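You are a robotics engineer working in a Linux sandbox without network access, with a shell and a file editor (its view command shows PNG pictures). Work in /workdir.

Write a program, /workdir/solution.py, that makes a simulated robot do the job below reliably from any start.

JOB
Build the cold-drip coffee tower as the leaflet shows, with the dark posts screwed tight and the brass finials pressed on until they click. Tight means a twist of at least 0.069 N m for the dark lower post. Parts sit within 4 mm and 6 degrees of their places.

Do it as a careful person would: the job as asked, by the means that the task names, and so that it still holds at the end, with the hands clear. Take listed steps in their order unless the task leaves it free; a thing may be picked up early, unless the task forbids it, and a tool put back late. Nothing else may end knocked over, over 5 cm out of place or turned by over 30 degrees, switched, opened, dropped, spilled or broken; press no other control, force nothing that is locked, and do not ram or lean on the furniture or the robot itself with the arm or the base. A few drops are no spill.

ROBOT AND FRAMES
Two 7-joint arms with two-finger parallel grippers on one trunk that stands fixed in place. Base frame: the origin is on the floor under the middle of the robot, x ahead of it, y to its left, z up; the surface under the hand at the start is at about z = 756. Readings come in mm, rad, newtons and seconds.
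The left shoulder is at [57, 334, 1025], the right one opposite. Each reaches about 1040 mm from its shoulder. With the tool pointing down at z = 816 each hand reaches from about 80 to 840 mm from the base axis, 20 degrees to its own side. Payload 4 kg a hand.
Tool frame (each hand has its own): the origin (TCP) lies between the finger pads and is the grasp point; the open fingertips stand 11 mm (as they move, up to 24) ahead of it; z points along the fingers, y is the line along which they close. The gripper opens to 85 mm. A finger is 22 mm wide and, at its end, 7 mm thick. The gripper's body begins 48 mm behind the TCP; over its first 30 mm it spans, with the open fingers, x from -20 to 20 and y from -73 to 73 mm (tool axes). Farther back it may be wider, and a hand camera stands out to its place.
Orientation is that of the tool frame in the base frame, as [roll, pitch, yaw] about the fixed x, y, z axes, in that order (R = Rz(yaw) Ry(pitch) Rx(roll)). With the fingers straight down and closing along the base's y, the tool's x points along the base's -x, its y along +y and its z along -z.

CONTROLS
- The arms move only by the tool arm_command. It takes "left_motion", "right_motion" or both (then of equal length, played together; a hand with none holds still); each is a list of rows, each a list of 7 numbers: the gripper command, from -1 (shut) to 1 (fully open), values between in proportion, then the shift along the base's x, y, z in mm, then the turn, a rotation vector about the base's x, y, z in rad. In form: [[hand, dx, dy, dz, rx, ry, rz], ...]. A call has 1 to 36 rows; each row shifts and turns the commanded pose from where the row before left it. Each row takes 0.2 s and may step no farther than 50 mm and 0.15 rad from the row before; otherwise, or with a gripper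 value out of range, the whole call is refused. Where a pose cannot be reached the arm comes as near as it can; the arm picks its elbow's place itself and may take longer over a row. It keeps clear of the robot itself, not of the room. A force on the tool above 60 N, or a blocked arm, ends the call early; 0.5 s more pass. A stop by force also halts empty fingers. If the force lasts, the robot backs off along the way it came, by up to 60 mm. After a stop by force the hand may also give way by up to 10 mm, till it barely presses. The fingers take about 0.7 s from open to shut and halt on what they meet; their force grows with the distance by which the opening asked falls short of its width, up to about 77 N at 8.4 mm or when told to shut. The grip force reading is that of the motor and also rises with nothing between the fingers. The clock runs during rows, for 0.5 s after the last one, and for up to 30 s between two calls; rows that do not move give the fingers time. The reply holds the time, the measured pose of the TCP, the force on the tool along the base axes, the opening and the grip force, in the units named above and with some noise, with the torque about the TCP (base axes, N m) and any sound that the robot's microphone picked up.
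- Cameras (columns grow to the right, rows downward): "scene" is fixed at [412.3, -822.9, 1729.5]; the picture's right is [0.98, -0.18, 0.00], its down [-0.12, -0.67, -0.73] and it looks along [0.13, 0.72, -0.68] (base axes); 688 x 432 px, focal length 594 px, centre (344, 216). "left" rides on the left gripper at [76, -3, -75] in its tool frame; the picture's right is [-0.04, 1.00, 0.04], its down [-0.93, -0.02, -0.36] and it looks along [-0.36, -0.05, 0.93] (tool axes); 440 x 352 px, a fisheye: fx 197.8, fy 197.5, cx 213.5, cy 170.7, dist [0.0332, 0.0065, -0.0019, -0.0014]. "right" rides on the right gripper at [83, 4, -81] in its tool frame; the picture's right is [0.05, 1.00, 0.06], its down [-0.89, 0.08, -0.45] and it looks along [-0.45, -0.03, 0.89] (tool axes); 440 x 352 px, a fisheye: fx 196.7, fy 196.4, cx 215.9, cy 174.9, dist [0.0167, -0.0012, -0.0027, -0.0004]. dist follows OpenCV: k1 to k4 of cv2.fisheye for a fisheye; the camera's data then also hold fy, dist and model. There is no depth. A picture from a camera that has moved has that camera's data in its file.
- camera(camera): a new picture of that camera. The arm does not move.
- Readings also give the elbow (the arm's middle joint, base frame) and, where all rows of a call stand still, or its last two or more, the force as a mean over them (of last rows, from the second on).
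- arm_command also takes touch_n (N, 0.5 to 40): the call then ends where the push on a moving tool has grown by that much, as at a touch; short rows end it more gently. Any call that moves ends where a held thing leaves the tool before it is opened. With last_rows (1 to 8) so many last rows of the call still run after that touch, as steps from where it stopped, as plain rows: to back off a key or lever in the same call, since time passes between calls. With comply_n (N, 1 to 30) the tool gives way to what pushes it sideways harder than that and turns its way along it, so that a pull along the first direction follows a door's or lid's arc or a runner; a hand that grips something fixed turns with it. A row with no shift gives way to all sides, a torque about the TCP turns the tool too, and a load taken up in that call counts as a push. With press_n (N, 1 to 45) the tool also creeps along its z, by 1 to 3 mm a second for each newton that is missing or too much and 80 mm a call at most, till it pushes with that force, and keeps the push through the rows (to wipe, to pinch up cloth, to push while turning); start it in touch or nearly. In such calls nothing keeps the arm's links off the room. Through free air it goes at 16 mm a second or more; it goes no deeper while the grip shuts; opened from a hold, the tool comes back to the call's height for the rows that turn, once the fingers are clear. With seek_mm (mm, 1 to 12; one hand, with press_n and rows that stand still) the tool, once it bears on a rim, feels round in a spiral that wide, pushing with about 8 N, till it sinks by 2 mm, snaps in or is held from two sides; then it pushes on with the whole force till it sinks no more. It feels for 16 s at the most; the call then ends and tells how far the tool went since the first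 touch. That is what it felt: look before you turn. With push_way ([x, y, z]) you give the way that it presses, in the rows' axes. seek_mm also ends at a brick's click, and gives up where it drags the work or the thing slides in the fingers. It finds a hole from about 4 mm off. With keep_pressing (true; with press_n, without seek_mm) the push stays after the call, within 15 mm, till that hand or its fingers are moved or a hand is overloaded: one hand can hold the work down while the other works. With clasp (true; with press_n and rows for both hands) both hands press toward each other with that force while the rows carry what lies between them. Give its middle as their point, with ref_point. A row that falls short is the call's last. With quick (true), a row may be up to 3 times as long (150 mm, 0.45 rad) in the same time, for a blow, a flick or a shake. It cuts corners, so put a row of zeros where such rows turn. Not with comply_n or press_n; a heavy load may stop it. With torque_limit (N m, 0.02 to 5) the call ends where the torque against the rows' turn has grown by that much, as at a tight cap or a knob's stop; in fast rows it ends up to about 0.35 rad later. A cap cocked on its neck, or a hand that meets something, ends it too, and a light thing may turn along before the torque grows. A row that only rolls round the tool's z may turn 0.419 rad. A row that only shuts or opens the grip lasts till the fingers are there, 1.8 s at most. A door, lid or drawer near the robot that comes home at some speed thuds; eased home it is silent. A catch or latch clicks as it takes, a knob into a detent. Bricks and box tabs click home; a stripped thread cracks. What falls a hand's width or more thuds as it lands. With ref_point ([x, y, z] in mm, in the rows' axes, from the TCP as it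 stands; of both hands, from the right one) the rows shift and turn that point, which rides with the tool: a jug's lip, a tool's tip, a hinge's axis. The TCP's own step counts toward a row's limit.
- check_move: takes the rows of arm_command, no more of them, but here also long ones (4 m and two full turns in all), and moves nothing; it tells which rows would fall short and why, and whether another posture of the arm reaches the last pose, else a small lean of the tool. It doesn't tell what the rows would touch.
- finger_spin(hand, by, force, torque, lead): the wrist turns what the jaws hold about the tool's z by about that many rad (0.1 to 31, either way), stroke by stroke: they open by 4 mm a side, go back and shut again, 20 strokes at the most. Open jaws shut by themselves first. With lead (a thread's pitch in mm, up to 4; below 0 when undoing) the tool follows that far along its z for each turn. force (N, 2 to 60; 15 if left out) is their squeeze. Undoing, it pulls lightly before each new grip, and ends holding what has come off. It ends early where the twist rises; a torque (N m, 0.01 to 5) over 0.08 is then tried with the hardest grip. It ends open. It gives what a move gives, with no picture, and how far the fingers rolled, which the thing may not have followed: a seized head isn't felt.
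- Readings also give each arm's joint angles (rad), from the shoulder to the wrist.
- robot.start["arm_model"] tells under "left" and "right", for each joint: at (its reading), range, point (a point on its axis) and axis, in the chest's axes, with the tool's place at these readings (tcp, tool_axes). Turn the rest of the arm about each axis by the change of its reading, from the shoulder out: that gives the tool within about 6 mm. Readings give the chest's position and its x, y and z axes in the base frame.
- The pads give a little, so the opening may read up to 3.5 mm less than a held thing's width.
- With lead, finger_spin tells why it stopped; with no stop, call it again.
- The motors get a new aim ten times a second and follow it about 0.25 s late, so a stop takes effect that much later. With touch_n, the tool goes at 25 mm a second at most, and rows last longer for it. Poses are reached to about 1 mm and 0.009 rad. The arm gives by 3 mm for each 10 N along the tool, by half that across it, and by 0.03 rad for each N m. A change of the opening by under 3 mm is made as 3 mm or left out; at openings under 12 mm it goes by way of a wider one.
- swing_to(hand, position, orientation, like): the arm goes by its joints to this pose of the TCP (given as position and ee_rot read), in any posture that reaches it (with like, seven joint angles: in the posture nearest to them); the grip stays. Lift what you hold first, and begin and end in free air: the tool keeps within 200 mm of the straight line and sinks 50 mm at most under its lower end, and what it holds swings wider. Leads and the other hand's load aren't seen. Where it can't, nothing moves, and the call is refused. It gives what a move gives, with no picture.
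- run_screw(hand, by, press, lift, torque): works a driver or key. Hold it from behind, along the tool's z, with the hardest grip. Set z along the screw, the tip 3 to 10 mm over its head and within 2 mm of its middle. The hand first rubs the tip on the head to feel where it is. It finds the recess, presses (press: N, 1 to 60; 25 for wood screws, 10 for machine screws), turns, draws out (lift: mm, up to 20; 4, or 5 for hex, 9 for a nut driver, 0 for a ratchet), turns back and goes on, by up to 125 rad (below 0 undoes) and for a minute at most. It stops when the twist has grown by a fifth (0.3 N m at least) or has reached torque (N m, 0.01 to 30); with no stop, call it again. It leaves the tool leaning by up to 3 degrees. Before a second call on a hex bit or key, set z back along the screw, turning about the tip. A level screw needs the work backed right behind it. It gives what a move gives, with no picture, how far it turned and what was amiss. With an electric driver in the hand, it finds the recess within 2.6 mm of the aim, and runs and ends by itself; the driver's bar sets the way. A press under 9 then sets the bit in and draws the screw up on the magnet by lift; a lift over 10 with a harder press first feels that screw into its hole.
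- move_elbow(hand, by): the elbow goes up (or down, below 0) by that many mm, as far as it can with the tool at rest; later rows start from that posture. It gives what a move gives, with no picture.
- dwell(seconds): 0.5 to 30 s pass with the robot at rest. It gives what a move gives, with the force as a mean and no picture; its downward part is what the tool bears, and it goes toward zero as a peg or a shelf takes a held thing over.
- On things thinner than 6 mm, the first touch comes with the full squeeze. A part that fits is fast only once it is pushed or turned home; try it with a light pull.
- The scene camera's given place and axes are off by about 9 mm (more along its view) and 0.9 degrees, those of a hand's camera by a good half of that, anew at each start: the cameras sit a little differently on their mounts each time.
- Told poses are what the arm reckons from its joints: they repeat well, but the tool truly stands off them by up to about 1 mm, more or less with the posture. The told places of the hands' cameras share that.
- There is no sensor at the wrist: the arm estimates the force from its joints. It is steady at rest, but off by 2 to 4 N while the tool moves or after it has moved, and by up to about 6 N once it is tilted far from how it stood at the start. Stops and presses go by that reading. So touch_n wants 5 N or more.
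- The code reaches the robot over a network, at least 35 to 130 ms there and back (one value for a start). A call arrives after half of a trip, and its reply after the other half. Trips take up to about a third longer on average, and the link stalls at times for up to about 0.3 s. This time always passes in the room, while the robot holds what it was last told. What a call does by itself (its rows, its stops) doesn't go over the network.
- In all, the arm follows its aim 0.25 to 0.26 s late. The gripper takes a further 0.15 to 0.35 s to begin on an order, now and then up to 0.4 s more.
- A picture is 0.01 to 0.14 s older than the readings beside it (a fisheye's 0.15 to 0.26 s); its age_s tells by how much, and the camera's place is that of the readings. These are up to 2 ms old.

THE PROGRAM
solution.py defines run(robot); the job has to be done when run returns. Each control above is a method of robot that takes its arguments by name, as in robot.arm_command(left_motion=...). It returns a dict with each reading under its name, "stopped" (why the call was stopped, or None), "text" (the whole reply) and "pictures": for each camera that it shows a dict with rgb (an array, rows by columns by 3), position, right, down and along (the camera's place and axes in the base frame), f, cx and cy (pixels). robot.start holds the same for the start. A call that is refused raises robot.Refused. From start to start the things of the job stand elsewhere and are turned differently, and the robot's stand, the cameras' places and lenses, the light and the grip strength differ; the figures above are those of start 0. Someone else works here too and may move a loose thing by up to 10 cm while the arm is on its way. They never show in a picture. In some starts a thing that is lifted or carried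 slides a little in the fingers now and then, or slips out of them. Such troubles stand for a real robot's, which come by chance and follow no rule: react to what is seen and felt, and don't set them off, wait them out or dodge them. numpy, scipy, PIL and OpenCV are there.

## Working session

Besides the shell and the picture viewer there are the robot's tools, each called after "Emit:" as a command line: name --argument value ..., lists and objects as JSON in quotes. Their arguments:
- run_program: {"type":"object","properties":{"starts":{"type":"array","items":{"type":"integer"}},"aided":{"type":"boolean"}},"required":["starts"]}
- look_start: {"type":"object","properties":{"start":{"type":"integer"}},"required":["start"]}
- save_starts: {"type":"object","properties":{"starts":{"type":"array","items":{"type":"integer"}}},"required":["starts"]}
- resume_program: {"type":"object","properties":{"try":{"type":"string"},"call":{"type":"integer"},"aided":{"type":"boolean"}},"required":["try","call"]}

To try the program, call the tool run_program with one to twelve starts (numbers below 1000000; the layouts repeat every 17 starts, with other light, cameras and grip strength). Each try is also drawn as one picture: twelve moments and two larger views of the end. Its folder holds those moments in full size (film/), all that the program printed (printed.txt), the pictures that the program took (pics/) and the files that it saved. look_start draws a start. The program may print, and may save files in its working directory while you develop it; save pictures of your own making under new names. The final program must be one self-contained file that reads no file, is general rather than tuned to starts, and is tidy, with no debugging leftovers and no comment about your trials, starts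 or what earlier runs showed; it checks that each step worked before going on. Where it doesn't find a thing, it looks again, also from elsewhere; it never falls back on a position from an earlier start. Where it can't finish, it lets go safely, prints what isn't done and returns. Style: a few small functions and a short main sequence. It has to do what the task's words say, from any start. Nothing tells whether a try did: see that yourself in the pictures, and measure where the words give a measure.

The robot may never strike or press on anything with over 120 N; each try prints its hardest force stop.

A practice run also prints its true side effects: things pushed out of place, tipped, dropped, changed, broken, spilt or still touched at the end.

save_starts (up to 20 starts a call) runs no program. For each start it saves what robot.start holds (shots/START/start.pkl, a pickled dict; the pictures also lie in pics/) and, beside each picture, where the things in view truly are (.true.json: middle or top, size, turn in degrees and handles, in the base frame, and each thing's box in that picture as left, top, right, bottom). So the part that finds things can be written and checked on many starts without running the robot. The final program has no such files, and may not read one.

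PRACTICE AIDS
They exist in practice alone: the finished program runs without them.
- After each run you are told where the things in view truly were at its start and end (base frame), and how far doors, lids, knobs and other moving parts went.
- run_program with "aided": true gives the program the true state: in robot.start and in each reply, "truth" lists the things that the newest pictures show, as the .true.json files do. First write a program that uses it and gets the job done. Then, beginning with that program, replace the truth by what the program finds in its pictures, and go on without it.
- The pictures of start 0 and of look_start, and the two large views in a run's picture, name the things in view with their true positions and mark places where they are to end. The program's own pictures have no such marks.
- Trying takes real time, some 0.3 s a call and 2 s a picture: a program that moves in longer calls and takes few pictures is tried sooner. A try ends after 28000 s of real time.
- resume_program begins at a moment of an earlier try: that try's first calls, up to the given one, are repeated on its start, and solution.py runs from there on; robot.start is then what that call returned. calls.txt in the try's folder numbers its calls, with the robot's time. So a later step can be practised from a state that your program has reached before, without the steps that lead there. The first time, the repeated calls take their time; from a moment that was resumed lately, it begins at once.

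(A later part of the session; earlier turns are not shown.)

View /workdir/dev/e1.png

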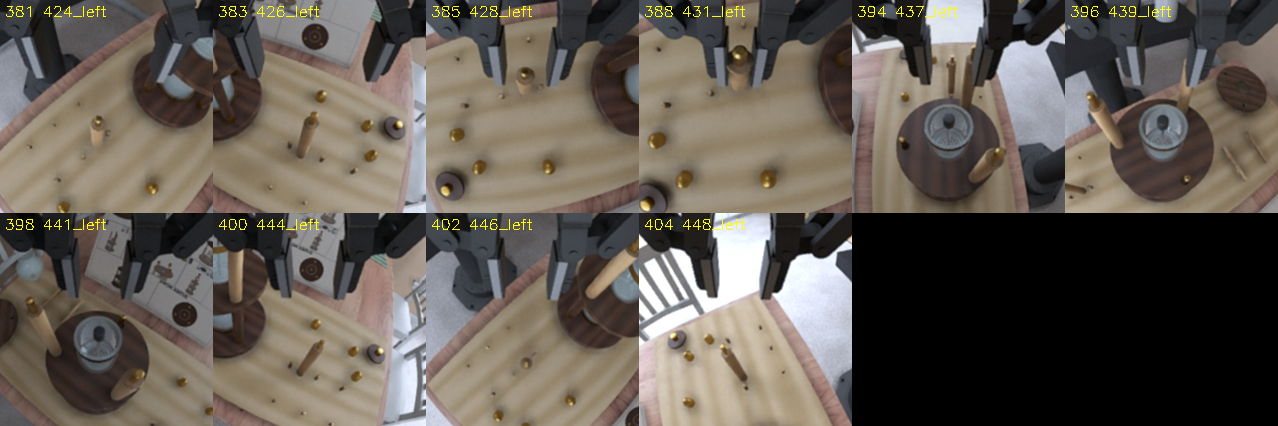

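View /workdir/dev/e2.png

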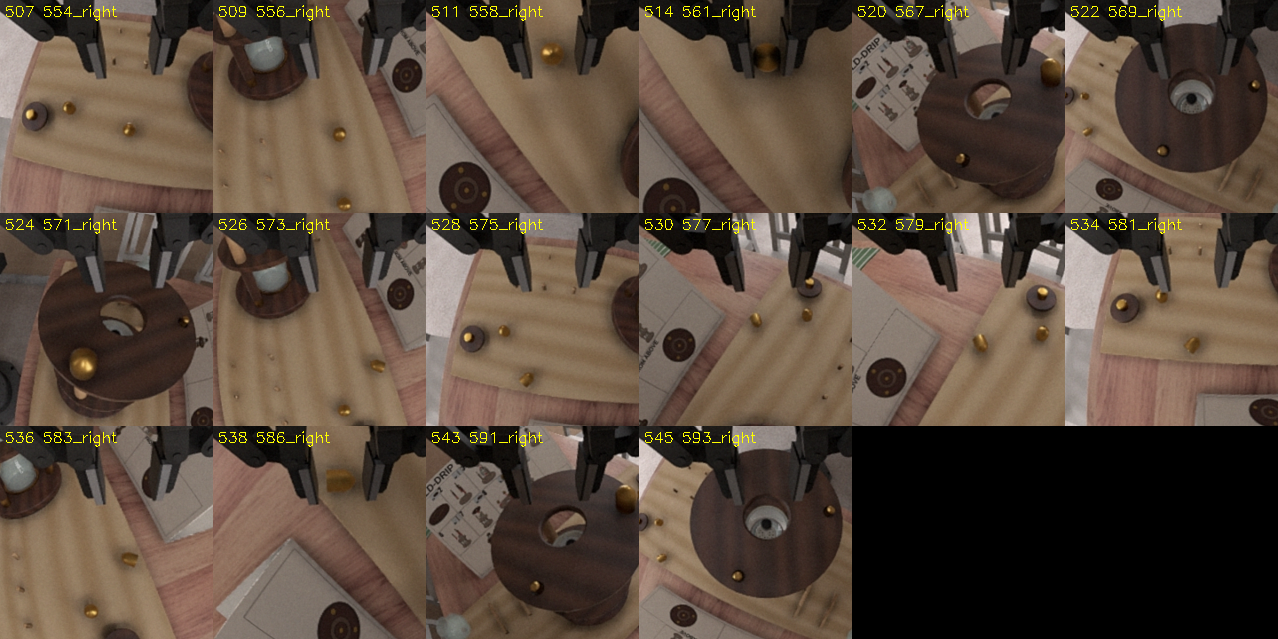

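View /workdir/dev/e3.png

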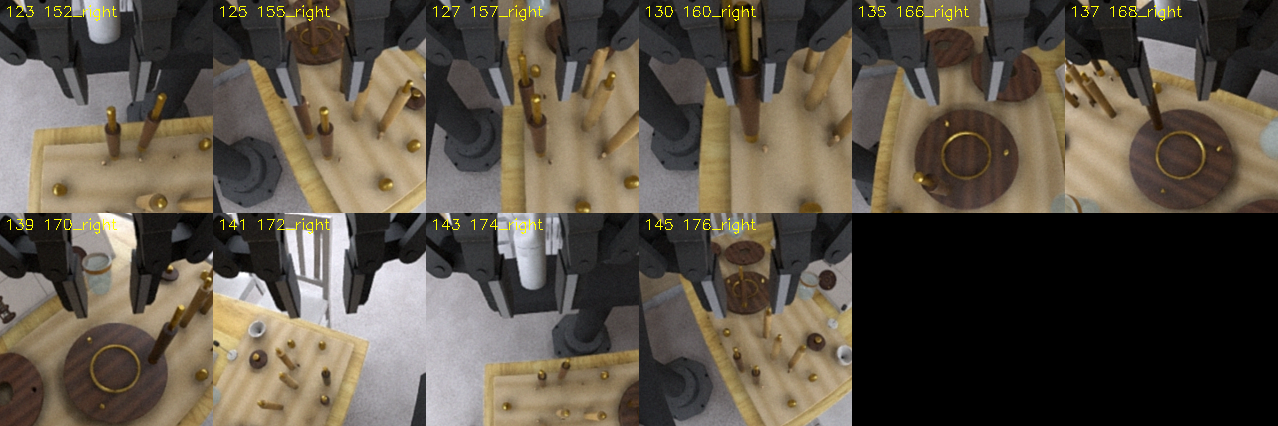

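View /workdir/dev/e4.png

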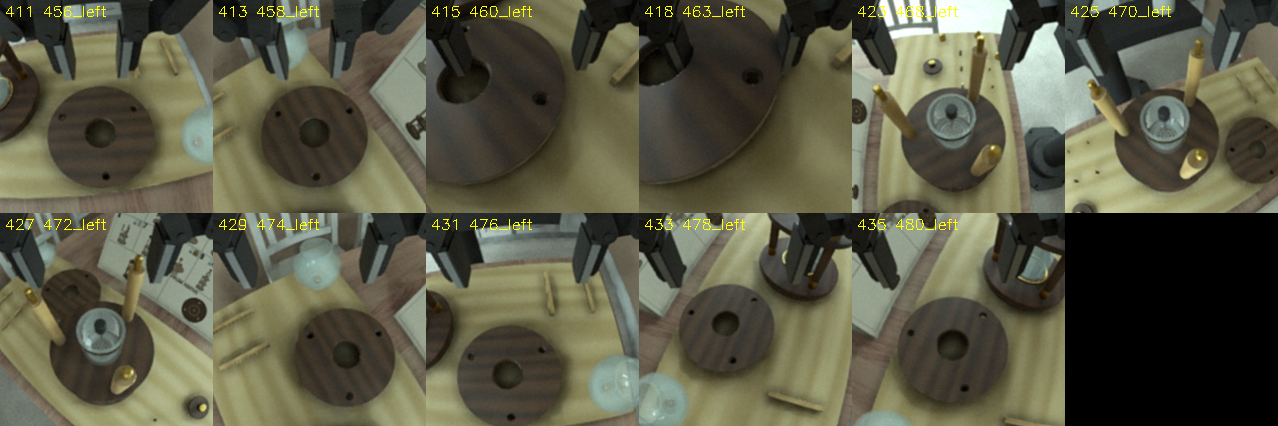

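View /workdir/dev/e5.png

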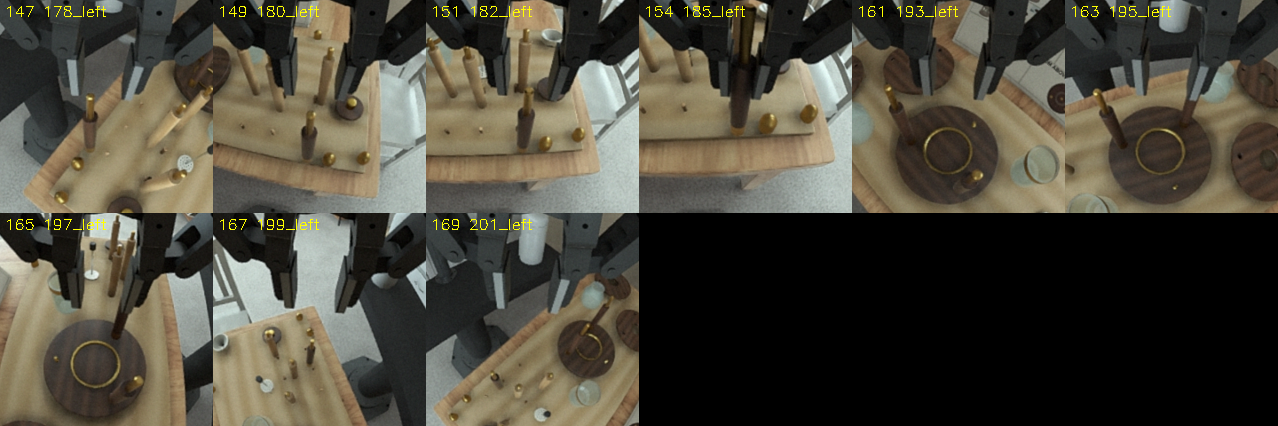

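View /workdir/dev/e6.png

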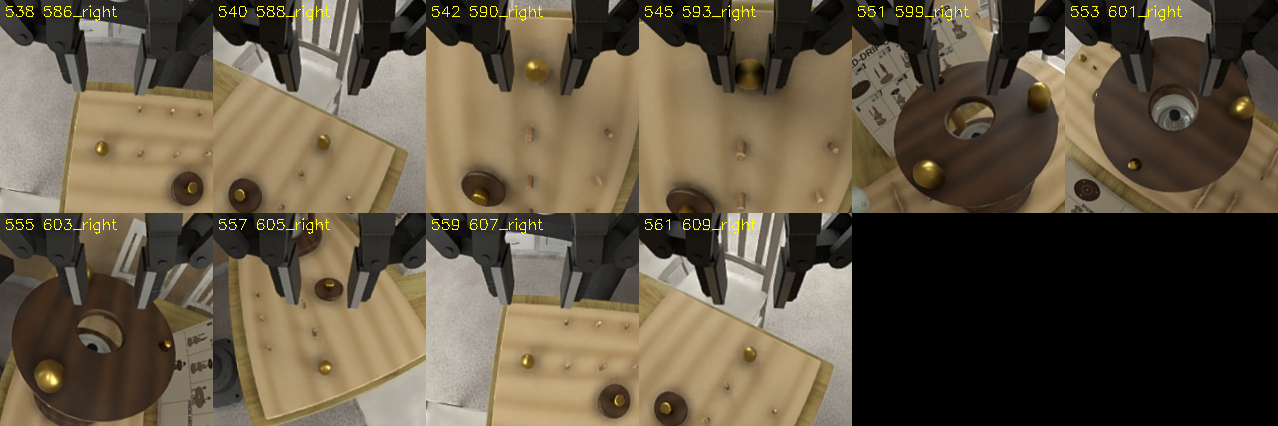

